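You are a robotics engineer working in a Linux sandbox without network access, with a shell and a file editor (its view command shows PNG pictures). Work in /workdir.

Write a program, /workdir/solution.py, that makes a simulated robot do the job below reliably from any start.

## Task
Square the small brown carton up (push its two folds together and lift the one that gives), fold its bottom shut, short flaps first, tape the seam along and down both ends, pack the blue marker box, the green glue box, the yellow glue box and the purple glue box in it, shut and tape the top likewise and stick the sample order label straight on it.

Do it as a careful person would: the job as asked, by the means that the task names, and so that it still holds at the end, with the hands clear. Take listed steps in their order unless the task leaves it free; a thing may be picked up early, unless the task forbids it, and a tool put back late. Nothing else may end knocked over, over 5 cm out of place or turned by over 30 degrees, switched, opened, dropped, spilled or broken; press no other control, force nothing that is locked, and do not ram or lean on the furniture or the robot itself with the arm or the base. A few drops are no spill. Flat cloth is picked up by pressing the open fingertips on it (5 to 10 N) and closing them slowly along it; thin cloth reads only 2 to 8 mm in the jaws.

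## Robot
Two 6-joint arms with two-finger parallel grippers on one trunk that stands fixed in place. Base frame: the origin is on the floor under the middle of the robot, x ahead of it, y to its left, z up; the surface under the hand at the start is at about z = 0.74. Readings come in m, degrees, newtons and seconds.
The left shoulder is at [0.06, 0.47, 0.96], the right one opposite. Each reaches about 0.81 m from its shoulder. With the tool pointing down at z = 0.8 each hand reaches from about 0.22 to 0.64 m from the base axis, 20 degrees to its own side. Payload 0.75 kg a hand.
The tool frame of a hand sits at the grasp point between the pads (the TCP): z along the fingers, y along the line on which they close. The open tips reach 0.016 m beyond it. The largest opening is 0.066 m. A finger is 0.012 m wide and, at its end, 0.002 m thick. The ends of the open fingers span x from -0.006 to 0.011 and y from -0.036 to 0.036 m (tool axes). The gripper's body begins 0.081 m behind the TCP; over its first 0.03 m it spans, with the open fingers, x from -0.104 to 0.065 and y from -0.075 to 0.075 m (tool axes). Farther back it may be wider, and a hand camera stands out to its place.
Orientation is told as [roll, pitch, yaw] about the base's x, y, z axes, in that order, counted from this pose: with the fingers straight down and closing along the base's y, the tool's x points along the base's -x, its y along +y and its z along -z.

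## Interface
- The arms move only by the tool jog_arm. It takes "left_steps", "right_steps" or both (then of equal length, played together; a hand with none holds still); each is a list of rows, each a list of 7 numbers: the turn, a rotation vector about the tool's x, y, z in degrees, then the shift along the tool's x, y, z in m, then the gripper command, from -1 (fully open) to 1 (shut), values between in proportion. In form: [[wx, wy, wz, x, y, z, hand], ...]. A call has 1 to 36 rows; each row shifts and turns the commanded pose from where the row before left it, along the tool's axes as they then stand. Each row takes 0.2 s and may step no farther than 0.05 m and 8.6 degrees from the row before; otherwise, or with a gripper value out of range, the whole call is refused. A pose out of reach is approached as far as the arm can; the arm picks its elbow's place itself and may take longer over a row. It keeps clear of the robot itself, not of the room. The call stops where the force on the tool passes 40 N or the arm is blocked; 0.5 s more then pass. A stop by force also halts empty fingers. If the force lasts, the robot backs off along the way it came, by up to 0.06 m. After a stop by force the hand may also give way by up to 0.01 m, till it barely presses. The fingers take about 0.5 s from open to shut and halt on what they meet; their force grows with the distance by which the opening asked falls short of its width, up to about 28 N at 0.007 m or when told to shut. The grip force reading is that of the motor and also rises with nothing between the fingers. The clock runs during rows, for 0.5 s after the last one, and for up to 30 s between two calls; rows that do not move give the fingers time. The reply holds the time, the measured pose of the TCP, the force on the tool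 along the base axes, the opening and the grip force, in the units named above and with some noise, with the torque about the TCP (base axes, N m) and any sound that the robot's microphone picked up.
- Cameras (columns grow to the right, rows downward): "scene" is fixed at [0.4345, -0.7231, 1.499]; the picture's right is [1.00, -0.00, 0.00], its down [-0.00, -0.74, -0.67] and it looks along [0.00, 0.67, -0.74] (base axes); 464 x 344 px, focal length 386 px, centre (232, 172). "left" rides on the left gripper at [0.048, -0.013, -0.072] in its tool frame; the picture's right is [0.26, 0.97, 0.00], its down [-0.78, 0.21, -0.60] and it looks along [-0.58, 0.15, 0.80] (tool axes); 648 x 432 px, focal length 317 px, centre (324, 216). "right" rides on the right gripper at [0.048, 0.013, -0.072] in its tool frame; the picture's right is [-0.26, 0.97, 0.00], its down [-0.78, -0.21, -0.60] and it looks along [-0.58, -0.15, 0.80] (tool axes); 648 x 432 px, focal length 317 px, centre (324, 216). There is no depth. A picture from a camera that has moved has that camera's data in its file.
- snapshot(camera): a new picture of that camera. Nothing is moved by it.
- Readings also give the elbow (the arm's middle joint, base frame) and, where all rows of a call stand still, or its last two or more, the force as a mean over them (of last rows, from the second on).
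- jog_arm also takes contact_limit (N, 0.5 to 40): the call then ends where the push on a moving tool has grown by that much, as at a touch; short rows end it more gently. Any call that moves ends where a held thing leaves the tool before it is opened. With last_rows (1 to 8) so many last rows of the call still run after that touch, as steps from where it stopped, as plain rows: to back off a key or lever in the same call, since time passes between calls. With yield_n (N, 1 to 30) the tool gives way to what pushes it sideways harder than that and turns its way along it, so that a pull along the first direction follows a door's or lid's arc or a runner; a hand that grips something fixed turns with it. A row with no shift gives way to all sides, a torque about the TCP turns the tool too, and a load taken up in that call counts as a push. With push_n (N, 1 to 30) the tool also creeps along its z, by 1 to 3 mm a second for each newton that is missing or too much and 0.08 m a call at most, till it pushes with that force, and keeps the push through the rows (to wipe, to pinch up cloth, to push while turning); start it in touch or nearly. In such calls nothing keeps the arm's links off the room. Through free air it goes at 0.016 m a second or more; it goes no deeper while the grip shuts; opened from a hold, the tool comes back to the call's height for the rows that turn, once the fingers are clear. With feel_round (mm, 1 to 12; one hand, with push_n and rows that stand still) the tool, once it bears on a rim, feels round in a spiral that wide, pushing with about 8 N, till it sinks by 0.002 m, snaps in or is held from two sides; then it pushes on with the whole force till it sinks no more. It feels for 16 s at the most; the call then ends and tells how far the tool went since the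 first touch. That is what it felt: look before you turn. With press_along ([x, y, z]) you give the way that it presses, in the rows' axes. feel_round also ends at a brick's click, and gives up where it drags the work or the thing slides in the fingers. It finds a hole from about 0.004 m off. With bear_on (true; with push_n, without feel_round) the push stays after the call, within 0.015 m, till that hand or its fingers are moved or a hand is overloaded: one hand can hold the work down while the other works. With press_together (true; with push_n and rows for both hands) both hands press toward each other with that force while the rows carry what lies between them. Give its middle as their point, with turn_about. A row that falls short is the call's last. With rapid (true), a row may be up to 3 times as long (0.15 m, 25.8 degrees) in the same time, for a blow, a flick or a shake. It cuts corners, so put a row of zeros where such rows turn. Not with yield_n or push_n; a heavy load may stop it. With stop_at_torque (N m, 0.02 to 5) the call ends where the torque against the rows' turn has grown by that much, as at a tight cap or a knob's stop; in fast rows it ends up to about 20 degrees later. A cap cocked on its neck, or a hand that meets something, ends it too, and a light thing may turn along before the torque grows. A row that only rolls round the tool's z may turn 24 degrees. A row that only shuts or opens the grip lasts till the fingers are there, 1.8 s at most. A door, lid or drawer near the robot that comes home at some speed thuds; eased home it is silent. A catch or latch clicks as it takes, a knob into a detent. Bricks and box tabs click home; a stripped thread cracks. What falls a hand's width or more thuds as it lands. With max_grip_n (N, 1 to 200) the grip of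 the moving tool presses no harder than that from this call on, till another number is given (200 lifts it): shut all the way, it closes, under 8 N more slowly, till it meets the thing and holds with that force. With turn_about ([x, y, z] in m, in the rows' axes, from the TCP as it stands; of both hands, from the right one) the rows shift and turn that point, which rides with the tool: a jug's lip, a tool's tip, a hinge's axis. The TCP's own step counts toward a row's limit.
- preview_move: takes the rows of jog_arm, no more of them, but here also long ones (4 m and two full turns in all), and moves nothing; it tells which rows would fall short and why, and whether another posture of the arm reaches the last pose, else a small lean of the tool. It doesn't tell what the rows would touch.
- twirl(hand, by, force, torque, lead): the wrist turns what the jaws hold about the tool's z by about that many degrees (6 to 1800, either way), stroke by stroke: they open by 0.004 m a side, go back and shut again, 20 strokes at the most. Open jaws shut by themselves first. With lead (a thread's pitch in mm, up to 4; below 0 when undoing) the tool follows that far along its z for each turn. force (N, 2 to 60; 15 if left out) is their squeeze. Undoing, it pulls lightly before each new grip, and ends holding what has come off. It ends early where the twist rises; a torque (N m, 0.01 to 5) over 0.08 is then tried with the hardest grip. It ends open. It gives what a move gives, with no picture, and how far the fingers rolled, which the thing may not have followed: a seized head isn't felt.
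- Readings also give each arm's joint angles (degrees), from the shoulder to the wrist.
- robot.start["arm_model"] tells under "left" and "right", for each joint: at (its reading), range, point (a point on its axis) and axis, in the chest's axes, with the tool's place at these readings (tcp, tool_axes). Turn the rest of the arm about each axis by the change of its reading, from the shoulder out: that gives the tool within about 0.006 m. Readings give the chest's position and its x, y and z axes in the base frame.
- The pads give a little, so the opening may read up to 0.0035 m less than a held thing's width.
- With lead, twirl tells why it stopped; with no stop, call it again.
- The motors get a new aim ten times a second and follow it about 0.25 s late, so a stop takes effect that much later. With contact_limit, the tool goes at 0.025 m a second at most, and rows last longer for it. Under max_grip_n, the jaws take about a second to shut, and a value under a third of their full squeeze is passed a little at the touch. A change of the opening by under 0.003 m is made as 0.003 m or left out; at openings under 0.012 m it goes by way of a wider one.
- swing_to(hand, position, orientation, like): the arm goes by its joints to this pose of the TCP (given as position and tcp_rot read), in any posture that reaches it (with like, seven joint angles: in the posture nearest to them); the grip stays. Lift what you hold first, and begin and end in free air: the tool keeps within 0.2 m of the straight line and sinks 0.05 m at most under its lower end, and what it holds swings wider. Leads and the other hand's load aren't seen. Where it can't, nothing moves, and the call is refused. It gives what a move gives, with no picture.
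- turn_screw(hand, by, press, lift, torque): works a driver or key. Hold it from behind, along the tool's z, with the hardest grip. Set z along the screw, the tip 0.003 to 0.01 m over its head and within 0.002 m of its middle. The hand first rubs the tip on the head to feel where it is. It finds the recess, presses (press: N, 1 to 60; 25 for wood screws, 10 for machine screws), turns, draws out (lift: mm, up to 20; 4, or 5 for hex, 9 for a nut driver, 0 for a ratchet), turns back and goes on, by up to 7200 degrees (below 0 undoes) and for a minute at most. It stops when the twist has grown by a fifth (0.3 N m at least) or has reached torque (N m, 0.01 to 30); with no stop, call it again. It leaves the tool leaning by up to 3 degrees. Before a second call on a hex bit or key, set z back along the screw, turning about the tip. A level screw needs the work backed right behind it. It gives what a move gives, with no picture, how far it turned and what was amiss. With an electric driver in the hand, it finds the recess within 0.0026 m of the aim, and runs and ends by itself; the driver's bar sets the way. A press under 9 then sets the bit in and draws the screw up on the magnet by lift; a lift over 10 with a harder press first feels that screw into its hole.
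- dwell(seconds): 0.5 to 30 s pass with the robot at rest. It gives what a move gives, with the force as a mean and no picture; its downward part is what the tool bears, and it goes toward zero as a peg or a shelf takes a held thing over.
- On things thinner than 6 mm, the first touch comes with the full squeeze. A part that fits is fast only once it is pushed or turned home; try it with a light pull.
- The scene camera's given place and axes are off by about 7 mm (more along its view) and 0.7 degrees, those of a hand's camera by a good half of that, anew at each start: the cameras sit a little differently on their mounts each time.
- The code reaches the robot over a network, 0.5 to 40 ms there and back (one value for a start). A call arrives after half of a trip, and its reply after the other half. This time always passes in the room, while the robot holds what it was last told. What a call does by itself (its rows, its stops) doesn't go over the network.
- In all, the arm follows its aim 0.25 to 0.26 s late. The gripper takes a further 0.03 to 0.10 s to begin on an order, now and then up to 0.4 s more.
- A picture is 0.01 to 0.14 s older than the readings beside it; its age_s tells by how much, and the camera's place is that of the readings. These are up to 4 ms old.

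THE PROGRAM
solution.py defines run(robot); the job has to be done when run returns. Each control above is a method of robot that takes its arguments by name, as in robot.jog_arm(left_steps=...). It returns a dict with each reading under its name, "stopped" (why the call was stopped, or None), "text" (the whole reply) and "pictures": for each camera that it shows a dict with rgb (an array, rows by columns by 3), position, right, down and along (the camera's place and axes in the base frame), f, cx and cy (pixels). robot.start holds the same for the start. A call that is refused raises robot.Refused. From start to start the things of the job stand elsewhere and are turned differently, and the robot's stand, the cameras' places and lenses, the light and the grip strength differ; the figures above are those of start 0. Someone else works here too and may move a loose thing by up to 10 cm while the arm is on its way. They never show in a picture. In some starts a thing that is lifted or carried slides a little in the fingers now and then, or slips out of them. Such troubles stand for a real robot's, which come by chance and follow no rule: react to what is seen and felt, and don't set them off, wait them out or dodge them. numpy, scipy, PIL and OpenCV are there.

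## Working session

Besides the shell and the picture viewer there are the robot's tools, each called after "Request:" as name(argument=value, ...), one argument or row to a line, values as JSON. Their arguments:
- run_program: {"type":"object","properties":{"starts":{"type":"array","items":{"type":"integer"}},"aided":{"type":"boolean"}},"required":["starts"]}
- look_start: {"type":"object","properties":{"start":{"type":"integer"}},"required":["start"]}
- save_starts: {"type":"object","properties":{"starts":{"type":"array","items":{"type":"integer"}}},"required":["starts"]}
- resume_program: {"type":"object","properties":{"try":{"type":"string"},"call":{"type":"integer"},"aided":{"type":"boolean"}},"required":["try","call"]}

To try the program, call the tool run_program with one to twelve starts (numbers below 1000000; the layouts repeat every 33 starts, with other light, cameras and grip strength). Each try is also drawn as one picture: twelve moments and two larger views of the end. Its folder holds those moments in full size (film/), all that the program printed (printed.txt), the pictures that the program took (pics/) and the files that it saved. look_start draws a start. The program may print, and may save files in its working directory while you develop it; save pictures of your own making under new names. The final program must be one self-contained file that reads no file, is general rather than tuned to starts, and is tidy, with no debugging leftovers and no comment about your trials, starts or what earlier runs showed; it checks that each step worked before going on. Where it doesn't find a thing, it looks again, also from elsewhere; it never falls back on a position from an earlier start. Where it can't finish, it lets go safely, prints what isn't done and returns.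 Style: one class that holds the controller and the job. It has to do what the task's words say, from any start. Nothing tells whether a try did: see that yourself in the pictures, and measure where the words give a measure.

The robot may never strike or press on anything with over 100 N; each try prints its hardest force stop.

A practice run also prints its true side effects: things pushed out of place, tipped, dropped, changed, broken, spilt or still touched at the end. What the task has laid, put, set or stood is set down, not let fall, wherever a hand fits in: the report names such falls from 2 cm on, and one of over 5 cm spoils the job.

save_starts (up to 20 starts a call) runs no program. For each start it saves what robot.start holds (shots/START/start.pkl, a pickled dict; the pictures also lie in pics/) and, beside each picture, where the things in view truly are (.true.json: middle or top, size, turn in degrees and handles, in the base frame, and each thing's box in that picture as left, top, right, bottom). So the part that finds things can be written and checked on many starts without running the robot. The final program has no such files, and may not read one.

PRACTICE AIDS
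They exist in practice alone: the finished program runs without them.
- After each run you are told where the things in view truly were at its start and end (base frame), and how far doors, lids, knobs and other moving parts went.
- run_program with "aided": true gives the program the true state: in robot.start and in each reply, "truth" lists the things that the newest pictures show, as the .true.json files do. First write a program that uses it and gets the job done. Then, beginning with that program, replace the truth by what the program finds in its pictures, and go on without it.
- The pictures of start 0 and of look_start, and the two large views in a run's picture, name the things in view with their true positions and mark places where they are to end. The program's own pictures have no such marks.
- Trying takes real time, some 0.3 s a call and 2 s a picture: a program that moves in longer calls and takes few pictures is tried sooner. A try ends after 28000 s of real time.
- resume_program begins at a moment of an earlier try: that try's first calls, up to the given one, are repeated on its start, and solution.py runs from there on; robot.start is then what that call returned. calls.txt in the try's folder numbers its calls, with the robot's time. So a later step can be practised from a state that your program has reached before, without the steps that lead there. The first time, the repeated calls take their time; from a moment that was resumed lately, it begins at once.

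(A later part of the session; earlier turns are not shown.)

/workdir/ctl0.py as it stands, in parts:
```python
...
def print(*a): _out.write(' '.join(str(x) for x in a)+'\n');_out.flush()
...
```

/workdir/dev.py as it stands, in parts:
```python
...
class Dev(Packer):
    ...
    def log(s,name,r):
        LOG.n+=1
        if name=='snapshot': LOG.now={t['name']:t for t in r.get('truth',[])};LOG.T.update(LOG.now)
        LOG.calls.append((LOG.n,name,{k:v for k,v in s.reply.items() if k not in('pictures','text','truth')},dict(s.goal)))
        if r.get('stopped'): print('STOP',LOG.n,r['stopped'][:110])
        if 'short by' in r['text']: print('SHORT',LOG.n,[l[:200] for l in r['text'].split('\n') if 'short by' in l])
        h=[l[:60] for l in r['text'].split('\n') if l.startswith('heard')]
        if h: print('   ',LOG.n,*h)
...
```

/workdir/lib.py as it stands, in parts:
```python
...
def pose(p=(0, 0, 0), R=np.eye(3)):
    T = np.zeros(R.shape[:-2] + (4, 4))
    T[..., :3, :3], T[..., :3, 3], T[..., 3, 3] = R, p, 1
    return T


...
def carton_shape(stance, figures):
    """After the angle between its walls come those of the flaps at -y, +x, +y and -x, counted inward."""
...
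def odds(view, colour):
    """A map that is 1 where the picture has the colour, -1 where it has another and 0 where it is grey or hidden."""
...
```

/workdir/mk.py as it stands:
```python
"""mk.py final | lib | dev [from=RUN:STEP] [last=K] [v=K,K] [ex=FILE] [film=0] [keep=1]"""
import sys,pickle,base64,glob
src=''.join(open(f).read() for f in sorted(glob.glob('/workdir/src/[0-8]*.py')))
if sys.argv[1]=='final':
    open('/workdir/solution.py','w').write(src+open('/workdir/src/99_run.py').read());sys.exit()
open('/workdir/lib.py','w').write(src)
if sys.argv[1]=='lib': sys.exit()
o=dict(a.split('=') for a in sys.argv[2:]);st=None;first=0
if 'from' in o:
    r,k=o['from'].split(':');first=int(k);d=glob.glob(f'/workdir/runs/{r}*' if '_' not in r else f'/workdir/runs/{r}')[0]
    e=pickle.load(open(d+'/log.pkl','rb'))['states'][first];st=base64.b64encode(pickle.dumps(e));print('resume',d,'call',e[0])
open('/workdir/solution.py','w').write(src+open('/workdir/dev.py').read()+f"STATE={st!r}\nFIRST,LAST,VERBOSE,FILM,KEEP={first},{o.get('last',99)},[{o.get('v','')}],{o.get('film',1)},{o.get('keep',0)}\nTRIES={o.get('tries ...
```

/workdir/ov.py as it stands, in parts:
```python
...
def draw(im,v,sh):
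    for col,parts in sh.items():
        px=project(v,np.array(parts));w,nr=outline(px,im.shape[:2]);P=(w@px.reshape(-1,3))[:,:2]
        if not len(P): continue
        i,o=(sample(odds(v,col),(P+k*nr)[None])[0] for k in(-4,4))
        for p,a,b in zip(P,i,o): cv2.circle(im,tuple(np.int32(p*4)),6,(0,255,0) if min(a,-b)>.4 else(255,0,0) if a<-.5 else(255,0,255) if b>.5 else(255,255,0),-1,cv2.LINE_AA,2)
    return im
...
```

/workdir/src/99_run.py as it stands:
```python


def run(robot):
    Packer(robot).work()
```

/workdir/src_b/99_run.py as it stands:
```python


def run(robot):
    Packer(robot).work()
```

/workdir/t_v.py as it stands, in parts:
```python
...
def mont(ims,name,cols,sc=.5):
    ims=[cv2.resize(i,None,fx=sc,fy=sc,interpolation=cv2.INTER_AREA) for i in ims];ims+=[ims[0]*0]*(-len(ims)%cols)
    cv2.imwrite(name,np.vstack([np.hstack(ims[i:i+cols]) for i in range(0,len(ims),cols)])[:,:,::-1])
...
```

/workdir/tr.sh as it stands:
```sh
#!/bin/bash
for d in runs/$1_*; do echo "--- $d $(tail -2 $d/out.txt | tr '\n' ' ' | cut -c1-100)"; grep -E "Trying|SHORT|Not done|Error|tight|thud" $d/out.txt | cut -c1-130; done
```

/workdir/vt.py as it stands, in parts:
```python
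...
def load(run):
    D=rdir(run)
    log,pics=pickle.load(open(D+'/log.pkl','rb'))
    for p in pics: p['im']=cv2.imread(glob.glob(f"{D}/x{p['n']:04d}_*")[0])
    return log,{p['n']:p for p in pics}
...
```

Request:
run_program(
  starts=[415,539,514,574,516,546,528,536,529,501],
  aided=true,
)

```text
start 415: the program ran to its end; ended at 1315 s after 686 calls; force stops 0; side effects: none; picture: runs/152_start415/film.png
truly, at the start (base frame, m): small brown carton middle [0.497, 0.063, 0.742], turned -90.0 degrees; blue marker box middle [0.605, 0.361, 0.76], turned -74.0 degrees; small brown carton inside top [0.452, 0.063, 0.828], turned -90.0 degrees; green glue box middle [0.49, 0.497, 0.761], turned 82.0 degrees; yellow glue box middle [0.521, 0.241, 0.754], turned 3.0 degrees; purple glue box middle [0.461, 0.324, 0.754], turned -174.0 degrees; sample order label middle [0.69, -0.281, 0.815], turned -75.0 degrees; small brown carton back bottom flap middle [0.404, -0.107, 0.752], turned to 0.0 degrees (shut 90.0, open 0.0); small brown carton front bottom flap middle [0.403, 0.063, 0.742], turned to 0.0 degrees (shut 90.0, open 0.0); small brown carton back wall middle [0.498, -0.107, 0.752], turned to 178.0 degrees (shut 90.0, open 0.0); small brown carton left bottom flap middle [0.407, 0.098, 0.749], turned to 0.0 degrees (shut 90.0, open 0.0); small brown carton left wall middle [0.497, 0.098, 0.749], turned to 2.0 degrees (shut 90.0, open 0.0); small brown carton back top flap middle [0.591, -0.106, 0.752], turned to 0.0 degrees (shut 90.0, open 0.0); small brown carton front top flap middle [0.591, 0.064, 0.742], turned to 0.0 degrees (shut 90.0, open 0.0); small brown carton left top flap middle [0.587, 0.099, 0.749], turned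 to 0.0 degrees (shut 90.0, open 0.0)
truly, at the end (base frame, m): small brown carton middle [0.361, -0.131, 0.792], turned 160.0 degrees; sample order label middle [0.375, -0.088, 0.845], turned -108.0 degrees; small brown carton front top flap middle [0.376, -0.091, 0.843], turned to 90.6 degrees (shut 90.0, open 0.0)
truly, parts that move: small brown carton back bottom flap turns from 90 (shut) to 0 (open) degrees: 0 at the start, 0 to 90.6 on the way, 90 at the end; small brown carton front bottom flap turns from 90 (shut) to 0 (open) degrees: 0 at the start, 0 to 90.6 on the way, 90.2 at the end; small brown carton back wall turns from 90 (shut) to 0 (open) degrees: 178 at the start, 45.9 to 178 on the way, 92.2 at the end; small brown carton left bottom flap turns from 90 (shut) to 0 (open) degrees: 0 at the start, -0.5 to 172 on the way, 89.9 at the end; small brown carton left wall turns from 90 (shut) to 0 (open) degrees: 2 at the start, 2 to 134.1 on the way, 87.8 at the end; small brown carton back top flap turns from 90 (shut) to 0 (open) degrees: 0 at the start, -47.5 to 90.6 on the way, 90.5 at the end; small brown carton front top flap turns from 90 (shut) to 0 (open) degrees: 0 at the start, -36.7 to 90.6 on the way, 90.6 at the end; small brown carton left top flap turns from 90 (shut) to 0 (open) degrees: 0 at the start, -43 to 172 on the way, 103.7 at the end

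start 539: the program ran to its end; ended at 1285 s after 691 calls; force stops 0; side effects: none; picture: runs/152_start539/film.png
truly, at the start (base frame, m): small brown carton middle [0.453, 0.017, 0.742], turned -76.0 degrees; blue marker box middle [0.481, 0.221, 0.76], turned -152.0 degrees; small brown carton inside top [0.41, 0.007, 0.828], turned -76.0 degrees; green glue box middle [0.397, 0.38, 0.761], turned 55.0 degrees; yellow glue box middle [0.31, 0.233, 0.754], turned 153.0 degrees; purple glue box middle [0.576, 0.459, 0.754], turned 148.0 degrees; sample order label middle [0.524, -0.334, 0.815], turned -96.0 degrees; small brown carton front bottom flap middle [0.362, -0.005, 0.742], turned to 0.0 degrees (shut 90.0, open 0.0); small brown carton left bottom flap middle [0.357, 0.03, 0.749], turned to 0.0 degrees (shut 90.0, open 0.0); small brown carton back bottom flap middle [0.403, -0.17, 0.752], turned to 0.0 degrees (shut 90.0, open 0.0); small brown carton left wall middle [0.445, 0.051, 0.749], turned to 2.0 degrees (shut 90.0, open 0.0); small brown carton back wall middle [0.494, -0.147, 0.752], turned to 178.0 degrees (shut 90.0, open 0.0); small brown carton left top flap middle [0.532, 0.073, 0.749], turned to 0.0 degrees (shut 90.0, open 0.0); small brown carton front top flap middle [0.544, 0.04, 0.742], turned to 0.0 degrees (shut 90.0, open 0.0); small brown carton back top flap middle [0.585, -0.125, 0.752], turned to 0.0 degrees (shut 90.0, open 0.0); label feeder middle [0.55, -0.337, 0.777], turned -96.0 degrees
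truly, at the end (base frame, m): small brown carton middle [0.357, -0.138, 0.792], turned 160.0 degrees; sample order label middle [0.368, -0.095, 0.845], turned -110.0 degrees; label feeder middle [0.55, -0.337, 0.777], turned -96.0 degrees; small brown carton front top flap middle [0.372, -0.098, 0.843], turned to 90.7 degrees (shut 90.0, open 0.0); blue tape gun middle [0.529, -0.535, 0.769], turned 22.0 degrees
truly, parts that move: small brown carton front bottom flap turns from 90 (shut) to 0 (open) degrees: 0 at the start, -0.1 to 90.7 on the way, 90 at the end; small brown carton left bottom flap turns from 90 (shut) to 0 (open) degrees: 0 at the start, -0.2 to 172 on the way, 89.9 at the end; small brown carton back bottom flap turns from 90 (shut) to 0 (open) degrees: 0 at the start, 0 to 90.7 on the way, 90.2 at the end; small brown carton left wall turns from 90 (shut) to 0 (open) degrees: 2 at the start, 2 to 134.5 on the way, 88.5 at the end; small brown carton back wall turns from 90 (shut) to 0 (open) degrees: 178 at the start, 45.5 to 178 on the way, 91.5 at the end; small brown carton left top flap turns from 90 (shut) to 0 (open) degrees: 0 at the start, -40.6 to 172 on the way, 103.7 at the end; small brown carton front top flap turns from 90 (shut) to 0 (open) degrees: 0 at the start, -41.2 to 90.7 on the way, 90.7 at the end; small brown carton back top flap turns from 90 (shut) to 0 (open) degrees: 0 at the start, -42.6 to 90.7 on the way, 90.6 at the end

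start 514: the program ran to its end; ended at 1039 s after 559 calls; force stops 0; side effects: none; picture: runs/152_start514/film.png
truly, at the start (base frame, m): small brown carton middle [0.497, 0.063, 0.742], turned -90.0 degrees; blue marker box middle [0.605, 0.361, 0.76], turned -74.0 degrees; small brown carton inside top [0.452, 0.063, 0.828], turned -90.0 degrees; green glue box middle [0.489, 0.497, 0.761], turned 82.0 degrees; yellow glue box middle [0.521, 0.241, 0.754], turned 3.0 degrees; purple glue box middle [0.461, 0.324, 0.754], turned -174.0 degrees; sample order label middle [0.69, -0.281, 0.815], turned -75.0 degrees; small brown carton back bottom flap middle [0.404, -0.107, 0.752], turned to 0.0 degrees (shut 90.0, open 0.0); small brown carton front bottom flap middle [0.403, 0.063, 0.742], turned to 0.0 degrees (shut 90.0, open 0.0); small brown carton left bottom flap middle [0.407, 0.098, 0.749], turned to 0.0 degrees (shut 90.0, open 0.0); small brown carton back wall middle [0.498, -0.107, 0.752], turned to 178.0 degrees (shut 90.0, open 0.0); small brown carton left wall middle [0.497, 0.098, 0.749], turned to 2.0 degrees (shut 90.0, open 0.0); small brown carton back top flap middle [0.591, -0.106, 0.752], turned to 0.0 degrees (shut 90.0, open 0.0); small brown carton front top flap middle [0.591, 0.064, 0.742], turned to 0.0 degrees (shut 90.0, open 0.0); small brown carton left top flap middle [0.586, 0.099, 0.749], turned to 0.0 degrees (shut 90.0, open 0.0)
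truly, at the end (base frame, m): small brown carton middle [0.361, -0.132, 0.792], turned 161.0 degrees; sample order label middle [0.375, -0.09, 0.845], turned -108.0 degrees; small brown carton front top flap middle [0.375, -0.092, 0.843], turned to 90.6 degrees (shut 90.0, open 0.0)
truly, parts that move: small brown carton back bottom flap turns from 90 (shut) to 0 (open) degrees: 0 at the start, 0 to 90.6 on the way, 90 at the end; small brown carton front bottom flap turns from 90 (shut) to 0 (open) degrees: 0 at the start, -0.5 to 90.6 on the way, 90.2 at the end; small brown carton left bottom flap turns from 90 (shut) to 0 (open) degrees: 0 at the start, -0.8 to 167.3 on the way, 89.9 at the end; small brown carton back wall turns from 90 (shut) to 0 (open) degrees: 178 at the start, 45.1 to 178 on the way, 92.2 at the end; small brown carton left wall turns from 90 (shut) to 0 (open) degrees: 2 at the start, 2 to 134.9 on the way, 87.8 at the end; small brown carton back top flap turns from 90 (shut) to 0 (open) degrees: 0 at the start, -44.4 to 90.6 on the way, 90.5 at the end; small brown carton front top flap turns from 90 (shut) to 0 (open) degrees: 0 at the start, -41.5 to 90.6 on the way, 90.6 at the end; small brown carton left top flap turns from 90 (shut) to 0 (open) degrees: 0 at the start, -39.8 to 172 on the way, 103.8 at the end

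start 574: the program ran to its end; ended at 1266 s after 643 calls; force stops 0; side effects: none; picture: runs/152_start574/film.png
truly, at the start (base frame, m): small brown carton middle [0.48, 0.075, 0.742], turned -90.0 degrees; blue marker box middle [0.534, 0.261, 0.76], turned 159.0 degrees; small brown carton inside top [0.435, 0.075, 0.828], turned -90.0 degrees; green glue box middle [0.647, 0.401, 0.761], turned 89.0 degrees; yellow glue box middle [0.415, 0.478, 0.754], turned 133.0 degrees; purple glue box middle [0.543, 0.452, 0.754], turned -77.0 degrees; sample order label middle [0.575, -0.31, 0.815], turned -90.0 degrees; small brown carton back bottom flap middle [0.386, -0.095, 0.752], turned to 0.0 degrees (shut 90.0, open 0.0); small brown carton left bottom flap middle [0.39, 0.11, 0.749], turned to 0.0 degrees (shut 90.0, open 0.0); small brown carton front bottom flap middle [0.386, 0.075, 0.742], turned to 0.0 degrees (shut 90.0, open 0.0); small brown carton back wall middle [0.48, -0.095, 0.752], turned to 178.0 degrees (shut 90.0, open 0.0); small brown carton left wall middle [0.48, 0.11, 0.749], turned to 2.0 degrees (shut 90.0, open 0.0); small brown carton left top flap middle [0.57, 0.11, 0.749], turned to 0.0 degrees (shut 90.0, open 0.0); small brown carton back top flap middle [0.574, -0.095, 0.752], turned to 0.0 degrees (shut 90.0, open 0.0); small brown carton front top flap middle [0.574, 0.075, 0.742], turned to 0.0 degrees (shut 90.0, open 0.0)
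truly, at the end (base frame, m): small brown carton middle [0.351, -0.137, 0.792], turned 161.0 degrees; sample order label middle [0.363, -0.091, 0.844], turned -109.0 degrees; blue tape gun middle [0.499, -0.443, 0.769], turned 10.0 degrees; small brown carton front top flap middle [0.365, -0.097, 0.843], turned to 90.7 degrees (shut 90.0, open 0.0); label feeder middle [0.601, -0.31, 0.777], turned -90.0 degrees
truly, parts that move: small brown carton back bottom flap turns from 90 (shut) to 0 (open) degrees: 0 at the start, 0 to 90.7 on the way, 90.2 at the end; small brown carton left bottom flap turns from 90 (shut) to 0 (open) degrees: 0 at the start, 0 to 169.3 on the way, 89.9 at the end; small brown carton front bottom flap turns from 90 (shut) to 0 (open) degrees: 0 at the start, -0.2 to 90.7 on the way, 90.2 at the end; small brown carton back wall turns from 90 (shut) to 0 (open) degrees: 178 at the start, 45.9 to 178 on the way, 91.5 at the end; small brown carton left wall turns from 90 (shut) to 0 (open) degrees: 2 at the start, 2 to 134.1 on the way, 88.5 at the end; small brown carton left top flap turns from 90 (shut) to 0 (open) degrees: 0 at the start, -42.1 to 172 on the way, 104 at the end; small brown carton back top flap turns from 90 (shut) to 0 (open) degrees: 0 at the start, -42.1 to 90.8 on the way, 90.6 at the end; small brown carton front top flap turns from 90 (shut) to 0 (open) degrees: 0 at the start, -39.6 to 90.7 on the way, 90.7 at the end

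start 516: the program ran to its end; ended at 1085 s after 582 calls; force stops 0; side effects: none; picture: runs/152_start516/film.png
truly, at the start (base frame, m): small brown carton middle [0.38, -0.025, 0.742], turned -90.0 degrees; blue marker box middle [0.554, 0.145, 0.76], turned -157.0 degrees; small brown carton inside top [0.335, -0.025, 0.828], turned -90.0 degrees; green glue box middle [0.468, 0.357, 0.761], turned 169.0 degrees; yellow glue box middle [0.288, 0.213, 0.754], turned 124.0 degrees; purple glue box middle [0.284, 0.333, 0.754], turned 168.0 degrees; sample order label middle [0.475, -0.41, 0.815], turned -90.0 degrees; small brown carton left bottom flap middle [0.29, 0.01, 0.749], turned to 0.0 degrees (shut 90.0, open 0.0); small brown carton front bottom flap middle [0.286, -0.025, 0.742], turned to 0.0 degrees (shut 90.0, open 0.0); small brown carton left wall middle [0.38, 0.01, 0.749], turned to 2.0 degrees (shut 90.0, open 0.0); small brown carton back bottom flap middle [0.286, -0.195, 0.752], turned to 0.0 degrees (shut 90.0, open 0.0); small brown carton left top flap middle [0.47, 0.01, 0.749], turned to 0.0 degrees (shut 90.0, open 0.0); small brown carton back wall middle [0.38, -0.195, 0.752], turned to 178.0 degrees (shut 90.0, open 0.0); small brown carton front top flap middle [0.474, -0.025, 0.742], turned to 0.0 degrees (shut 90.0, open 0.0); small brown carton back top flap middle [0.474, -0.195, 0.752], turned to 0.0 degrees (shut 90.0, open 0.0)
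truly, at the end (base frame, m): small brown carton middle [0.347, -0.13, 0.792], turned 158.0 degrees; sample order label middle [0.36, -0.087, 0.845], turned -112.0 degrees; label feeder middle [0.501, -0.41, 0.777], turned -90.0 degrees; blue tape gun middle [0.419, -0.547, 0.769], turned 1.0 degrees; small brown carton front top flap middle [0.363, -0.09, 0.843], turned to 90.6 degrees (shut 90.0, open 0.0)
truly, parts that move: small brown carton left bottom flap turns from 90 (shut) to 0 (open) degrees: 0 at the start, -0.3 to 172 on the way, 89.9 at the end; small brown carton front bottom flap turns from 90 (shut) to 0 (open) degrees: 0 at the start, -0.5 to 90.6 on the way, 90.2 at the end; small brown carton left wall turns from 90 (shut) to 0 (open) degrees: 2 at the start, 2 to 134.9 on the way, 87.7 at the end; small brown carton back bottom flap turns from 90 (shut) to 0 (open) degrees: 0 at the start, 0 to 90.6 on the way, 90.2 at the end; small brown carton left top flap turns from 90 (shut) to 0 (open) degrees: 0 at the start, -37.8 to 172 on the way, 103.9 at the end; small brown carton back wall turns from 90 (shut) to 0 (open) degrees: 178 at the start, 45.1 to 178 on the way, 92.3 at the end; small brown carton front top flap turns from 90 (shut) to 0 (open) degrees: 0 at the start, -39.1 to 90.6 on the way, 90.6 at the end; small brown carton back top flap turns from 90 (shut) to 0 (open) degrees: 0 at the start, -43.2 to 90.6 on the way, 90.5 at the end

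start 546: the program ran to its end; ended at 861 s after 467 calls; force stops 0; side effects: none; picture: runs/152_start546/film.png
truly, at the start (base frame, m): small brown carton middle [0.458, -0.087, 0.742], turned -108.0 degrees; blue marker box middle [0.487, 0.144, 0.76], turned -14.0 degrees; small brown carton inside top [0.415, -0.074, 0.828], turned -108.0 degrees; green glue box middle [0.5, 0.256, 0.761], turned 5.0 degrees; yellow glue box middle [0.329, 0.15, 0.754], turned -118.0 degrees; purple glue box middle [0.327, 0.3, 0.754], turned 59.0 degrees; sample order label middle [0.59, -0.379, 0.815], turned -125.0 degrees; small brown carton left bottom flap middle [0.383, -0.026, 0.749], turned to 0.0 degrees (shut 90.0, open 0.0); small brown carton front bottom flap middle [0.369, -0.059, 0.742], turned to 0.0 degrees (shut 90.0, open 0.0); small brown carton back bottom flap middle [0.317, -0.22, 0.752], turned to 0.0 degrees (shut 90.0, open 0.0); small brown carton left wall middle [0.469, -0.054, 0.749], turned to 2.0 degrees (shut 90.0, open 0.0); small brown carton back wall middle [0.406, -0.249, 0.752], turned to 178.0 degrees (shut 90.0, open 0.0); small brown carton right bottom flap middle [0.31, -0.255, 0.745], turned to -0.0 degrees (shut 90.0, open 0.0); small brown carton right wall middle [0.395, -0.283, 0.745], turned to 2.0 degrees (shut 90.0, open 0.0); small brown carton back top flap middle [0.495, -0.278, 0.752], turned to 0.0 degrees (shut 90.0, open 0.0); small brown carton front top flap middle [0.547, -0.116, 0.742], turned to 0.0 degrees (shut 90.0, open 0.0)
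truly, at the end (base frame, m): small brown carton middle [0.219, -0.076, 0.792], turned 111.0 degrees; blue marker box middle [0.531, 0.398, 0.76], turned -90.0 degrees; yellow glue box middle [0.352, -0.019, 0.761], turned 110.0 degrees; purple glue box middle [0.289, 0.42, 0.754], turned 0.0 degrees; sample order label middle [0.59, -0.379, 0.815], turned -125.0 degrees; small brown carton left top flap middle [0.348, -0.169, 0.88], turned to -19.6 degrees (shut 90.0, open 0.0); small brown carton left wall middle [0.342, -0.155, 0.792], turned to 87.9 degrees (shut 90.0, open 0.0); small brown carton right top flap middle [0.249, 0.085, 0.88], turned to -19.8 degrees (shut 90.0, open 0.0); label feeder middle [0.612, -0.394, 0.777], turned -125.0 degrees; small brown carton front top flap middle [0.206, -0.08, 0.884], turned to -18.3 degrees (shut 90.0, open 0.0)
truly, parts that move: small brown carton left bottom flap turns from 90 (shut) to 0 (open) degrees: 0 at the start, 0 to 172 on the way, 90 at the end; small brown carton front bottom flap turns from 90 (shut) to 0 (open) degrees: 0 at the start, 0 to 90.6 on the way, 90.2 at the end; small brown carton back bottom flap turns from 90 (shut) to 0 (open) degrees: 0 at the start, 0 to 90.6 on the way, 90.2 at the end; small brown carton left wall turns from 90 (shut) to 0 (open) degrees: 2 at the start, 2 to 132.6 on the way, 87.9 at the end; small brown carton back wall turns from 90 (shut) to 0 (open) degrees: 178 at the start, 47.4 to 178 on the way, 92.1 at the end; small brown carton right bottom flap turns from 90 (shut) to 0 (open) degrees: -0 at the start, -0.4 to 172 on the way, 90 at the end; small brown carton right wall turns from 90 (shut) to 0 (open) degrees: 2 at the start, 2 to 132.6 on the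 way, 87.9 at the end; small brown carton back top flap turns from 90 (shut) to 0 (open) degrees: 0 at the start, -42.3 to 5.6 on the way, -3.6 at the end

start 528: the program ran to its end; ended at 1176 s after 645 calls; force stops 0; side effects: none; picture: runs/152_start528/film.png
truly, at the start (base frame, m): small brown carton middle [0.323, -0.036, 0.742], turned -93.0 degrees; blue marker box middle [0.556, 0.23, 0.76], turned 36.0 degrees; small brown carton inside top [0.278, -0.034, 0.828], turned -93.0 degrees; green glue box middle [0.3, 0.333, 0.761], turned 77.0 degrees; yellow glue box middle [0.402, 0.186, 0.754], turned -17.0 degrees; purple glue box middle [0.444, 0.334, 0.754], turned -5.0 degrees; sample order label middle [0.513, -0.393, 0.815], turned -82.0 degrees; small brown carton left wall middle [0.324, -0.001, 0.749], turned to 2.0 degrees (shut 90.0, open 0.0); small brown carton left top flap middle [0.414, -0.006, 0.749], turned to 0.0 degrees (shut 90.0, open 0.0); small brown carton front top flap middle [0.416, -0.041, 0.742], turned to 0.0 degrees (shut 90.0, open 0.0); small brown carton back wall middle [0.314, -0.206, 0.752], turned to 178.0 degrees (shut 90.0, open 0.0); small brown carton left bottom flap middle [0.235, 0.003, 0.749], turned to 0.0 degrees (shut 90.0, open 0.0); small brown carton front bottom flap middle [0.229, -0.032, 0.742], turned to 0.0 degrees (shut 90.0, open 0.0); small brown carton back top flap middle [0.408, -0.211, 0.752], turned to 0.0 degrees (shut 90.0, open 0.0); small brown carton back bottom flap middle [0.221, -0.202, 0.752], turned to 0.0 degrees (shut 90.0, open 0.0); label feeder middle [0.539, -0.39, 0.777], turned -82.0 degrees
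truly, at the end (base frame, m): small brown carton middle [0.355, -0.133, 0.792], turned 159.0 degrees; sample order label middle [0.369, -0.09, 0.845], turned -111.0 degrees; label feeder middle [0.539, -0.39, 0.777], turned -82.0 degrees; blue tape gun middle [0.417, -0.567, 0.769], turned 2.0 degrees; small brown carton front top flap middle [0.371, -0.092, 0.843], turned to 90.7 degrees (shut 90.0, open 0.0)
truly, parts that move: small brown carton left wall turns from 90 (shut) to 0 (open) degrees: 2 at the start, 2 to 133.2 on the way, 88.7 at the end; small brown carton left top flap turns from 90 (shut) to 0 (open) degrees: 0 at the start, -41.5 to 172 on the way, 103.5 at the end; small brown carton front top flap turns from 90 (shut) to 0 (open) degrees: 0 at the start, -39.5 to 90.7 on the way, 90.7 at the end; small brown carton back wall turns from 90 (shut) to 0 (open) degrees: 178 at the start, 46.8 to 178 on the way, 91.3 at the end; small brown carton left bottom flap turns from 90 (shut) to 0 (open) degrees: 0 at the start, 0 to 172 on the way, 89.9 at the end; small brown carton front bottom flap turns from 90 (shut) to 0 (open) degrees: 0 at the start, -1 to 90.8 on the way, 90.2 at the end; small brown carton back top flap turns from 90 (shut) to 0 (open) degrees: 0 at the start, -44.2 to 90.8 on the way, 90.7 at the end; small brown carton back bottom flap turns from 90 (shut) to 0 (open) degrees: 0 at the start, 0 to 90.8 on the way, 90.2 at the end

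start 536: the program ran to its end; ended at 1065 s after 568 calls; force stops 0; side effects: none; picture: runs/152_start536/film.png
truly, at the start (base frame, m): small brown carton middle [0.48, 0.075, 0.742], turned -90.0 degrees; blue marker box middle [0.575, 0.28, 0.76], turned -1.0 degrees; small brown carton inside top [0.435, 0.075, 0.828], turned -90.0 degrees; green glue box middle [0.538, 0.397, 0.761], turned -121.0 degrees; yellow glue box middle [0.338, 0.269, 0.754], turned 132.0 degrees; purple glue box middle [0.355, 0.446, 0.754], turned -113.0 degrees; sample order label middle [0.575, -0.31, 0.815], turned -90.0 degrees; small brown carton left bottom flap middle [0.39, 0.11, 0.749], turned to 0.0 degrees (shut 90.0, open 0.0); small brown carton back bottom flap middle [0.386, -0.095, 0.752], turned to 0.0 degrees (shut 90.0, open 0.0); small brown carton left wall middle [0.48, 0.11, 0.749], turned to 2.0 degrees (shut 90.0, open 0.0); small brown carton front bottom flap middle [0.386, 0.075, 0.742], turned to 0.0 degrees (shut 90.0, open 0.0); small brown carton back wall middle [0.48, -0.095, 0.752], turned to 178.0 degrees (shut 90.0, open 0.0); small brown carton left top flap middle [0.57, 0.11, 0.749], turned to 0.0 degrees (shut 90.0, open 0.0); small brown carton front top flap middle [0.574, 0.075, 0.742], turned to 0.0 degrees (shut 90.0, open 0.0); small brown carton back top flap middle [0.574, -0.095, 0.752], turned to 0.0 degrees (shut 90.0, open 0.0)
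truly, at the end (base frame, m): small brown carton middle [0.355, -0.135, 0.792], turned 159.0 degrees; sample order label middle [0.369, -0.09, 0.845], turned -111.0 degrees; blue tape gun middle [0.496, -0.446, 0.769], turned 10.0 degrees; small brown carton front top flap middle [0.371, -0.095, 0.843], turned to 90.6 degrees (shut 90.0, open 0.0); label feeder middle [0.601, -0.31, 0.777], turned -90.0 degrees; small brown carton left top flap middle [0.458, -0.084, 0.829], turned to 104.1 degrees (shut 90.0, open 0.0)
truly, parts that move: small brown carton left bottom flap turns from 90 (shut) to 0 (open) degrees: 0 at the start, -0.7 to 172 on the way, 89.9 at the end; small brown carton back bottom flap turns from 90 (shut) to 0 (open) degrees: 0 at the start, 0 to 90.6 on the way, 90 at the end; small brown carton left wall turns from 90 (shut) to 0 (open) degrees: 2 at the start, 2 to 133.7 on the way, 87.8 at the end; small brown carton front bottom flap turns from 90 (shut) to 0 (open) degrees: 0 at the start, 0 to 90.6 on the way, 90.2 at the end; small brown carton back wall turns from 90 (shut) to 0 (open) degrees: 178 at the start, 46.3 to 178 on the way, 92.2 at the end; small brown carton left top flap turns from 90 (shut) to 0 (open) degrees: 0 at the start, -39.9 to 172 on the way, 104.1 at the end; small brown carton front top flap turns from 90 (shut) to 0 (open) degrees: 0 at the start, -40 to 90.6 on the way, 90.6 at the end; small brown carton back top flap turns from 90 (shut) to 0 (open) degrees: 0 at the start, -42.3 to 90.6 on the way, 90.5 at the end

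start 529: the program ran to its end; ended at 1004 s after 557 calls; force stops 0; side effects: none; picture: runs/152_start529/film.png
truly, at the start (base frame, m): small brown carton middle [0.384, -0.063, 0.742], turned -62.0 degrees; blue marker box middle [0.484, 0.225, 0.76], turned -179.0 degrees; small brown carton inside top [0.344, -0.084, 0.828], turned -62.0 degrees; green glue box middle [0.527, 0.126, 0.761], turned -4.0 degrees; yellow glue box middle [0.318, 0.142, 0.754], turned -146.0 degrees; purple glue box middle [0.272, 0.326, 0.754], turned 145.0 degrees; sample order label middle [0.52, -0.431, 0.815], turned -94.0 degrees; small brown carton back bottom flap middle [0.379, -0.257, 0.752], turned to 0.0 degrees (shut 90.0, open 0.0); small brown carton back wall middle [0.463, -0.214, 0.752], turned to 178.0 degrees (shut 90.0, open 0.0); small brown carton front bottom flap middle [0.301, -0.107, 0.742], turned to 0.0 degrees (shut 90.0, open 0.0); small brown carton left bottom flap middle [0.288, -0.074, 0.749], turned to 0.0 degrees (shut 90.0, open 0.0); small brown carton left wall middle [0.367, -0.032, 0.749], turned to 2.0 degrees (shut 90.0, open 0.0); small brown carton back top flap middle [0.546, -0.17, 0.752], turned to 0.0 degrees (shut 90.0, open 0.0); small brown carton front top flap middle [0.467, -0.02, 0.742], turned to 0.0 degrees (shut 90.0, open 0.0); small brown carton left top flap middle [0.447, 0.01, 0.749], turned to 0.0 degrees (shut 90.0, open 0.0); label feeder middle [0.546, -0.433, 0.777], turned -94.0 degrees
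truly, at the end (base frame, m): small brown carton middle [0.357, -0.136, 0.792], turned 158.0 degrees; sample order label middle [0.371, -0.092, 0.845], turned -111.0 degrees; label feeder middle [0.546, -0.433, 0.777], turned -94.0 degrees; small brown carton front top flap middle [0.373, -0.095, 0.843], turned to 90.6 degrees (shut 90.0, open 0.0); blue tape gun middle [0.461, -0.595, 0.769], turned -7.0 degrees
truly, parts that move: small brown carton back bottom flap turns from 90 (shut) to 0 (open) degrees: 0 at the start, 0 to 90.6 on the way, 90.2 at the end; small brown carton back wall turns from 90 (shut) to 0 (open) degrees: 178 at the start, 46.7 to 178 on the way, 92.2 at the end; small brown carton front bottom flap turns from 90 (shut) to 0 (open) degrees: 0 at the start, 0 to 90.7 on the way, 90.2 at the end; small brown carton left bottom flap turns from 90 (shut) to 0 (open) degrees: 0 at the start, 0 to 172 on the way, 89.9 at the end; small brown carton left wall turns from 90 (shut) to 0 (open) degrees: 2 at the start, 2 to 133.3 on the way, 87.8 at the end; small brown carton back top flap turns from 90 (shut) to 0 (open) degrees: 0 at the start, -39 to 90.6 on the way, 90.5 at the end; small brown carton front top flap turns from 90 (shut) to 0 (open) degrees: 0 at the start, -40.1 to 90.6 on the way, 90.6 at the end; small brown carton left top flap turns from 90 (shut) to 0 (open) degrees: 0 at the start, -40.6 to 172 on the way, 103.5 at the end

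start 501: the program ran to its end; ended at 992 s after 528 calls; force stops 0; side effects: none; picture: runs/152_start501/film.png
truly, at the start (base frame, m): small brown carton middle [0.308, -0.011, 0.742], turned -79.0 degrees; blue marker box middle [0.537, 0.167, 0.76], turned -84.0 degrees; small brown carton inside top [0.265, -0.02, 0.828], turned -79.0 degrees; green glue box middle [0.481, 0.432, 0.761], turned 70.0 degrees; yellow glue box middle [0.326, 0.203, 0.754], turned -54.0 degrees; purple glue box middle [0.312, 0.34, 0.754], turned -74.0 degrees; sample order label middle [0.44, -0.352, 0.815], turned -83.0 degrees; small brown carton left wall middle [0.301, 0.024, 0.749], turned to 2.0 degrees (shut 90.0, open 0.0); small brown carton front top flap middle [0.4, 0.008, 0.742], turned to 0.0 degrees (shut 90.0, open 0.0); small brown carton left top flap middle [0.39, 0.041, 0.749], turned to 0.0 degrees (shut 90.0, open 0.0); small brown carton back wall middle [0.342, -0.177, 0.752], turned to 178.0 degrees (shut 90.0, open 0.0); small brown carton back top flap middle [0.434, -0.159, 0.752], turned to 0.0 degrees (shut 90.0, open 0.0); small brown carton front bottom flap middle [0.216, -0.03, 0.742], turned to 0.0 degrees (shut 90.0, open 0.0); small brown carton left bottom flap middle [0.213, 0.006, 0.749], turned to 0.0 degrees (shut 90.0, open 0.0); small brown carton back bottom flap middle [0.25, -0.196, 0.752], turned to 0.0 degrees (shut 90.0, open 0.0); label feeder middle [0.466, -0.348, 0.777], turned -83.0 degrees
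truly, at the end (base frame, m): small brown carton middle [0.341, -0.123, 0.792], turned 155.0 degrees; sample order label middle [0.356, -0.081, 0.845], turned -114.0 degrees; label feeder middle [0.466, -0.348, 0.777], turned -83.0 degrees; blue tape gun middle [0.451, -0.529, 0.769], turned 13.0 degrees; small brown carton front top flap middle [0.359, -0.083, 0.843], turned to 90.6 degrees (shut 90.0, open 0.0)
truly, parts that move: small brown carton left wall turns from 90 (shut) to 0 (open) degrees: 2 at the start, 2 to 133.2 on the way, 87.7 at the end; small brown carton front top flap turns from 90 (shut) to 0 (open) degrees: 0 at the start, -39.8 to 90.6 on the way, 90.6 at the end; small brown carton left top flap turns from 90 (shut) to 0 (open) degrees: 0 at the start, -39.3 to 172 on the way, 103.8 at the end; small brown carton back wall turns from 90 (shut) to 0 (open) degrees: 178 at the start, 46.8 to 178 on the way, 92.2 at the end; small brown carton back top flap turns from 90 (shut) to 0 (open) degrees: 0 at the start, -40.2 to 90.6 on the way, 90.5 at the end; small brown carton front bottom flap turns from 90 (shut) to 0 (open) degrees: 0 at the start, -0.8 to 90.6 on the way, 90.3 at the end; small brown carton left bottom flap turns from 90 (shut) to 0 (open) degrees: 0 at the start, -0.4 to 172 on the way, 90 at the end; small brown carton back bottom flap turns from 90 (shut) to 0 (open) degrees: 0 at the start, 0 to 90.6 on the way, 90.3 at the end
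```

```bash
cd /workdir; ./tr.sh 152 | grep -v tight | cut -c1-120 | uniq -c; echo; sed -n '/== 9/,$p' runs/152_start546/out.txt | grep -v conf | head -48 | cut -c1-160
```

```text
      1 --- runs/152_start415 The carton is packed, taped and labelled. time 1315.3 calls 686 
      1 Trying to pack the yellow box: the yellow is not where it was
      1 Trying to pack the yellow box: stopped in row 9 (left hand): the force on the tool changed by as much as was asked; the 
      1 Trying to pack the green box: the arms cannot get at it
      1 Trying to pack the blue box: the carton is not where it was
      1 Trying to pack the blue box: the carton is not to be seen
      1 --- runs/152_start501 The carton is packed, taped and labelled. time 992.4 calls 528 
      1 --- runs/152_start514 The carton is packed, taped and labelled. time 1039.2 calls 559 
      1 Trying to pack the green box: the green is not where it was
      1 --- runs/152_start516 The carton is packed, taped and labelled. time 1085.4 calls 582 
      1 Trying to tape the bottom: the gun is not where it was
      1 --- runs/152_start528 The carton is packed, taped and labelled. time 1176.2 calls 645 
      1 Trying to square the carton up: the carton is not square
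      1 Trying to pack the yellow box: the yellow is not where it was
      1 --- runs/152_start529 The carton is packed, taped and labelled. time 1003.9 calls 557 
      1 Trying to pack the purple box: the left arm cannot follow its way
      1 --- runs/152_start536 The carton is packed, taped and labelled. time 1065.3 calls 568 
      1 --- runs/152_start539 The carton is packed, taped and labelled. time 1285.4 calls 691 
      1 Trying to make room: stopped in row 4 (left hand): the held thing left the tool; the commanded pose is now the measured 
      1 Trying to tape the bottom: the tape does not take on the near end
      1 Trying to tape the bottom: the arms cannot get at it
      1 --- runs/152_start546 Not done: pack the purple box; pack the green box; pack the blue box; fold the short top flaps; fo
      1 SHORT 343 ["left hand out of reach, approached as far as the arm can: row 28 (row 28: the arm can't take that pose from 
      1 Trying to pack the purple box: the carton is not where it was
      7 Trying to pack the purple box: the carton is not to be seen
      1 Not done: pack the purple box; pack the green box; pack the blue box; fold the short top flaps; fold the long top flaps;
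      1 --- runs/152_start574 The carton is packed, taped and labelled. time 1265.7 calls 643 
      1 Trying to make room: the purple is not where it was
      1 Trying to pack the green box: stopped in row 4 (left hand): the held thing left the tool; the commanded pose is now the 
      1 Trying to pack the green box: the green is not where it was
      1 Trying to pack the blue box: the blue is not where it was
      1 Trying to stick the label on: the label is not where it was

== 9 spread the top flaps n281 t513
  do action [] [0, 0]
  do action [] [0, 0]
  see 301 carton  (380,28,-25,91,-15,-21,-21,-21) moved(0,0,0) err(7,1,1) 0.99 280
[303] end B(338,-52,792) y154 t90 BT-21 FB90 FT-18 LT-20 LW88 RB101 RT-20 
== 10 pack the yellow box n303 t554
  do pick [0, 0, 0] [0]
  inspect 313 (-3,0,2,0,-1,0) 0.99 139 
  do lower [0, 0] [0]
  inspect 316 (-1,0,1,0,0,0) 0.99 134 
  inside y=1,18 y(-3,45,25,2,0)
  do shove [0, 0] [0]
  inside y=1,32 y(-2,59,24,0,0)
[332] end B(339,-51,792) y154 t90 BB90 BT-21 FT-18 LT-20 LW88 RB92 RT-20 
== 11 pack the purple box n332 t604
  do pick [180, 22, 0] [1]
  inspect 342 (-4,0,3,0,-1,0) 0.99 72 
  do lower [6, 0] [0]
SHORT 343 ["left hand out of reach, approached as far as the arm can: row 28 (row 28: the arm can't take that pose from this posture; short by 0.006 m and 3.0 d
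  inspect 347 (1,0,0,0,1,0) 0.99 90 
Trying to pack the purple box: the carton is not where it was
  see 356 carton NOT (379,29,-25,91,-17,-27,-21,-21) moved(0,0,0) err(81,71,44) 0.48 82 0.47 78 upright 13
  see 358 carton NOT (379,29,-25,91,-17,-27,-21,-21) moved(0,0,0) err(81,71,44) 0.42 115 0.42 138 upright 13
  see 360 carton NOT (379,29,-25,91,-17,-27,-21,-21) moved(0,0,0) err(81,71,44) 0.33 125 0.25 110 upright 13
Trying to pack the purple box: the carton is not to be seen
  see 371 carton NOT (379,29,-25,91,-17,-27,-21,-21) moved(0,0,0) err(81,71,44) 0.52 93 0.51 88 upright 13
  see 373 carton NOT (379,29,-25,91,-17,-27,-21,-21) moved(0,0,0) err(81,71,44) 0.43 139 0.42 115 upright 13
  see 375 carton NOT (379,29,-25,91,-17,-27,-21,-21) moved(0,0,0) err(81,71,44) 0.28 119 0.27 138 upright 13
Trying to pack the purple box: the carton is not to be seen
  see 386 carton NOT (379,29,-25,91,-17,-27,-21,-21) moved(0,0,0) err(81,71,44) 0.52 96 0.51 88 upright 13
  see 388 carton NOT (379,29,-25,91,-17,-27,-21,-21) moved(0,0,0) err(81,71,44) 0.41 109 0.40 125 upright 13
  see 390 carton NOT (379,29,-25,91,-17,-27,-21,-21) moved(0,0,0) err(81,71,44) 0.28 141 0.26 121 upright 13
Trying to pack the purple box: the carton is not to be seen
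  see 401 carton NOT (379,29,-25,91,-17,-27,-21,-21) moved(0,0,0) err(81,71,44) 0.52 99 0.43 85 upright 13
  see 403 carton NOT (379,29,-25,91,-17,-27,-21,-21) moved(0,0,0) err(81,71,44) 0.45 122 0.43 138 upright 13
  see 405 carton NOT (379,29,-25,91,-17,-27,-21,-21) moved(0,0,0) err(81,71,44) 0.28 139 0.26 125 upright 13
Trying to pack the purple box: the carton is not to be seen
  see 416 carton NOT (379,29,-25,91,-17,-27,-21,-21) moved(0,0,0) err(81,71,44) 0.51 96 0.41 80 upright 13
  see 418 carton NOT (379,29,-25,91,-17,-27,-21,-21) moved(0,0,0) err(81,71,44) 0.41 111 0.41 132 upright 13
  see 420 carton NOT (379,29,-25,91,-17,-27,-21,-21) moved(0,0,0) err(81,71,44) 0.26 121 0.21 115 upright 13
Trying to pack the purple box: the carton is not to be seen
  see 431 carton NOT (379,29,-25,91,-17,-27,-21,-21) moved(0,0,0) err(81,71,44) 0.54 98 0.51 88 upright 13
  see 433 carton NOT (379,29,-25,91,-17,-27,-21,-21) moved(0,0,0) err(81,71,44) 0.38 134 0.37 100 upright 13
  see 435 carton NOT (379,29,-25,91,-17,-27,-21,-21) moved(0,0,0) err(81,71,44) 0.27 115 0.27 138 upright 13
Trying to pack the purple box: the carton is not to be seen
  see 446 carton NOT (379,29,-25,91,-17,-27,-21,-21) moved(0,0,0) err(81,71,44) 0.51 95 0.41 77 upright 13
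  see 448 carton NOT (379,29,-25,91,-17,-27,-21,-21) moved(0,0,0) err(81,71,44) 0.42 137 0.40 113 upright 13
  see 450 carton NOT (379,29,-25,91,-17,-27,-21,-21) moved(0,0,0) err(81,71,44) 0.29 142 0.26 122 upright 13
```

```bash
cd /workdir && python3 - <<'EOF'
import pickle,numpy as np,sys
from lib import *
np.set_printoptions(precision=3,suppress=True,linewidth=200)
L=pickle.load(open('/workdir/runs/152_start546/log.pkl','rb'))
st=pickle.loads(L['states'][11][1]);print('table',st['table'].min(0))
for n,name,r,g in L['calls']:
    if 340<=n<=352: print(n,name,r['time'],r['left_position'],np.delete(r['left_joint angles'],2),'goal',g[LEFT].round(),r['left_ft_force'])
print({k:v for k,v in L['T'].items() if k=='small brown carton'})
EOF
grep -h -A1 "SHORT" runs/1[45]*/out.txt | cut -c1-260 | head; sed -n '/== 12/,/== 14/p' runs/152_start415/out.txt | grep -v conf | cut -c1-150; sed -n '/== 11/,/== 12/p' runs/152_start529/out.txt | cut -c1-150
```

```text
table [ 0.24 -0.75  0.  ]
340 jog_arm 623.1 [0.3042, 0.4173, 0.7636] [   7.2   23.1  128.  -171.8  -49.4    4.4] goal [   7.   23.  128. -172.  -50.    5.] [-4.4, 0.9, 3.6]
341 jog_arm 624.4 [0.3036, 0.4165, 0.8337] [   7.2   11.3  126.8 -172.7  -62.6    5.9] goal [   7.   11.  127. -173.  -63.    6.] [-1.0, -0.4, -5.5]
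342 snapshot 624.4 [0.3036, 0.4165, 0.8337] [   7.2   11.3  126.8 -172.7  -62.6    5.9] goal [   7.   11.  127. -173.  -63.    6.] [-1.0, -0.4, -5.5]
343 jog_arm 630.7 [0.6072, 0.1996, 1.0063] [ 26.2  20.1  95.4 -73.7  -0.4 -40.3] goal [ 35.  24.  82. -40.  27. -51.] [-3.8, 2.3, 0.1]
344 jog_arm 634.5 [0.3995, 0.1268, 0.9238] [  40.8   16.5   97.5   14.9   47.6 -107.7] goal [ 46.  30.  62.  18.  66. -75.] [8.6, -2.6, -2.1]
345 swing_to 635.2 [0.4006, 0.1282, 0.9237] [  40.6   16.5   97.5   14.7   47.6 -107.8] goal [  41.   16.   98.   15.   48. -108.] [2.0, 0.7, -1.1]
346 jog_arm 637.2 [0.4164, 0.0156, 1.0027] [ 46.4  29.9  62.1  17.6  66.4 -75.7] goal [ 46.  30.  62.  18.  66. -75.] [-5.4, 6.4, -2.8]
347 snapshot 637.2 [0.4164, 0.0156, 1.0027] [ 46.4  29.9  62.1  17.6  66.4 -75.7] goal [ 46.  30.  62.  18.  66. -75.] [-5.4, 6.4, -2.8]
348 snapshot 637.2 [0.4164, 0.0156, 1.0027] [ 46.4  29.9  62.1  17.6  66.4 -75.7] goal [ 46.  30.  62.  18.  66. -75.] [-5.4, 6.4, -2.8]
349 jog_arm 639.1 [0.4164, 0.0152, 1.003] [ 46.4  29.9  62.   17.6  66.4 -75.7] goal [ 46.  30.  62.  18.  66. -75.] [-4.5, 5.2, -3.5]
350 jog_arm 640.9 [0.4161, 0.015, 1.0032] [ 46.4  30.   62.   17.6  66.4 -75.7] goal [ 46.  30.  62.  18.  66. -75.] [-5.2, 4.1, -1.7]
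351 jog_arm 642.2 [0.4161, 0.0148, 1.0032] [ 46.4  30.   61.9  17.6  66.4 -75.7] goal [ 46.  30.  62.  18.  66. -75.] [-4.3, 4.6, -1.6]
352 jog_arm 643.8 [0.4161, 0.0147, 1.0032] [ 46.4  30.   61.9  17.6  66.4 -75.7] goal [ 46.  30.  62.  18.  66. -75.] [-3.2, 3.3, -2.3]
{'small brown carton': {'name': 'small brown carton', 'centre': [0.219, -0.076, 0.792], 'size': [0.24, 0.101, 0.004], 'yaw': 111.0, 'tilt': 90, 'foot_top_z': [0.742, 0.843]}}
SHORT 355 ["left hand out of reach, approached as far as the arm can: row 25 (row 25: the arm can't take that pose from this posture; short by 0.007 m and 2.0 degrees)"]
  conf 359 green (-2,0,1) 62 0
--
SHORT 474 ["right hand out of reach, approached as far as the arm can: row 1 (row 1: the arm would meet the robot's body; short by 0.012 m and 1.0 degrees)"]
Trying to fold the long top flaps: the robot is in its own way
--
SHORT 343 ["left hand out of reach, approached as far as the arm can: row 28 (row 28: the arm can't take that pose from this posture; short by 0.006 m and 3.0 degrees)"]
  inspect 347 (1,0,0,0,1,0) 0.99 90 
== 12 pack the green box n370 t689
  do pick [0, 22, 0] [0]
  inspect 379 (-2,0,1,0,0,0) 0.66 67 
  do lower [0, 0] [0]
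  inspect 382 (-1,0,1,0,0,0) 0.94 84 
  inside p=52,-84 y(0,59,22,0,1) p(48,-27,22,-89,0) g(-18,-21,28,-87,8)
  do nudge [20, 180] [0]
  inside p=24,-84 y(-5,58,21,0,0) p(25,-27,20,88,5) g(-25,-21,27,88,6)
  inside g=-21,-70 y(-5,58,21,0,0) p(25,-27,20,88,5) g(-25,-21,27,88,6)
Trying to pack the green box: the arms cannot get at it
  see 412 carton  (381,33,-25,91,23,-24,-24,-18) moved(0,5,1) err(-5,1,1) 0.92 216
  do action [78, 78] [0, 1]
  see 428 carton  (381,24,-25,90,15,-23,-17,-22) moved(1,-1,0) err(-4,2,1) 0.80 215 0.17 58 upright 13
  inside p=30,-84 y(-5,58,21,0,0) p(25,-26,20,88,5) g(-25,-21,27,88,6)
  inside g=-15,-72 y(-5,58,21,0,0) p(25,-26,20,88,5) g(-25,-21,27,88,6)
[434] end B(350,-57,792) y154 t90 BB90 BT-24 FT-18 LT-22 LW88 RB90 RT-20 
== 13 pack the blue box n434 t817
  do action [78, 78] [0, 1]
  see 449 carton  (383,23,-24,90,31,-23,-21,-20) moved(3,-2,1) err(-4,1,1) 0.80 215 0.20 59 upright 13
  do pick [0, 22, 0] [0]
  inspect 460 (0,0,2,0,-1,0) 0.86 96 
  do lower [0, 0] [0]
  inspect 463 (0,0,0,0,0,0) 0.91 93 
  see 471 carton NOT (383,23,-24,90,31,-23,-21,-20) moved(0,0,0) err(-4,1,1) 0.41 83
  inside b=9000,9000 y(-4,58,21,0,0) p(24,-27,20,88,5) g(-25,-21,27,88,6) b(-8,-8,67,-89,6)
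Trying to pack the blue box: the carton is not where it was
  see 482 carton  (382,23,-24,90,28,-23,-24,-22) moved(0,0,0) err(-4,1,1) 0.88 237
  do action [78, 78] [0, 1]
  see 498 carton NOT (380,25,-25,90,28,-23,28,-23) moved(0,0,0) err(-4,3,0) 0.69 171 0.19 62 upright 13
  see 502 carton NOT (380,25,-25,90,28,-23,28,-23) moved(0,0,0) err(-4,3,0) 0.54 297 0.23 146 upright 13
  see 506 carton NOT (380,25,-25,90,28,-23,28,-23) moved(0,0,0) err(-4,3,0) 0.53 458 0.18 148 upright 13
Trying to pack the blue box: the carton is not to be seen
  see 518 carton  (381,23,-24,90,19,-22,38,-20) moved(1,-2,1) err(-3,0,1) 0.76 178 0.22 74 upright 13
  do action [78, 78] [0, 1]
  see 532 carton  (381,24,-24,90,18,-23,-18,-22) moved(1,-1,1) err(-3,1,1) 0.72 189 0.20 63 upright 13
  inside b=2,-74 y(-4,58,21,0,0) p(25,-27,20,88,5) g(-24,-21,27,88,7) b(-7,-8,67,-89,7)
  inside p=32,-84 y(-4,58,21,0,0) p(25,-27,20,88,5) g(-24,-21,27,88,7) b(-7,-8,67,-89,7)
[538] end B(350,-57,792) y155 t90 BB90 BT-24 FT-18 LT-22 LW88 RB90 RT-20 
== 14 fold the short top flaps n538 t1043
== 11 pack the purple box n318 t565
  do pick [0, 22, -10] [0]
  conf 321 purple (-1,1,1) 67 0
  conf 323 purple (-1,0,0) 106 0
Trying to pack the purple box: the left arm cannot follow its way
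  do lower [6, 0] [0]
  inspect 336 (-2,0,5,0,-2,0) 0.99 91 
  conf 337 carton (1,1,-1) 111 20
  inside p=46,-84 y(2,58,26,0,4) p(44,-29,22,-87,0)
[346] end B(347,-53,792) y154 t90 BB90 BT-19 FT-20 LT-20 LW88 RB95 RT-20 
== 12 pack the green box n346 t611
```

```bash
cd /workdir && python3 mk.py lib && python3 - <<'EOF'
from ov import *
np.set_printoptions(precision=2,suppress=True,linewidth=200)
L,V=load('152_start415')
for n in sorted(V):
    v=V[n]
    if 10<=v.step<=13 and v.hand==LEFT and not v.held[LEFT] and v.pose[2,3]>1.1 and n<415: print(n,v.place['carton'][3:].round(),v.white)
ns=[n for n in sorted(V) if V[n].step==12 and V[n].hand==LEFT and not V[n].held[LEFT] and V[n].pose[2,3]>1.1][:4]
W=[]
for n in ns[0],ns[-1]:
    v=V[n];im=v.rgb.copy();draw(im,v,carton_shape(v.stance,v.place['carton']));W+=[im,np.dstack([np.uint8(odds(v,'brown')*127+127)]*3)]
mont(W,'/workdir/v/a.png',2,.75)
EOF
```

```text
338 [ 90. -14. -21. -23. -20.] [1.09 0.99 0.92]
345 [ 90. -13.  -9. -18. -20.] [1.09 0.99 0.92]
369 [ 90. -14. -14. -23. -21.] [1.09 0.99 0.92]
391 [ 90. -14. -10. -18. -20.] [1.09 0.99 0.92]
398 [ 91. -15. -13. -19. -21.] [1.09 0.99 0.92]
400 [ 91.  12. -13. -23. -24.] [1.09 0.99 0.92]
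411 [ 91.   9. -13. -26. -22.] [1.09 0.99 0.92]
```

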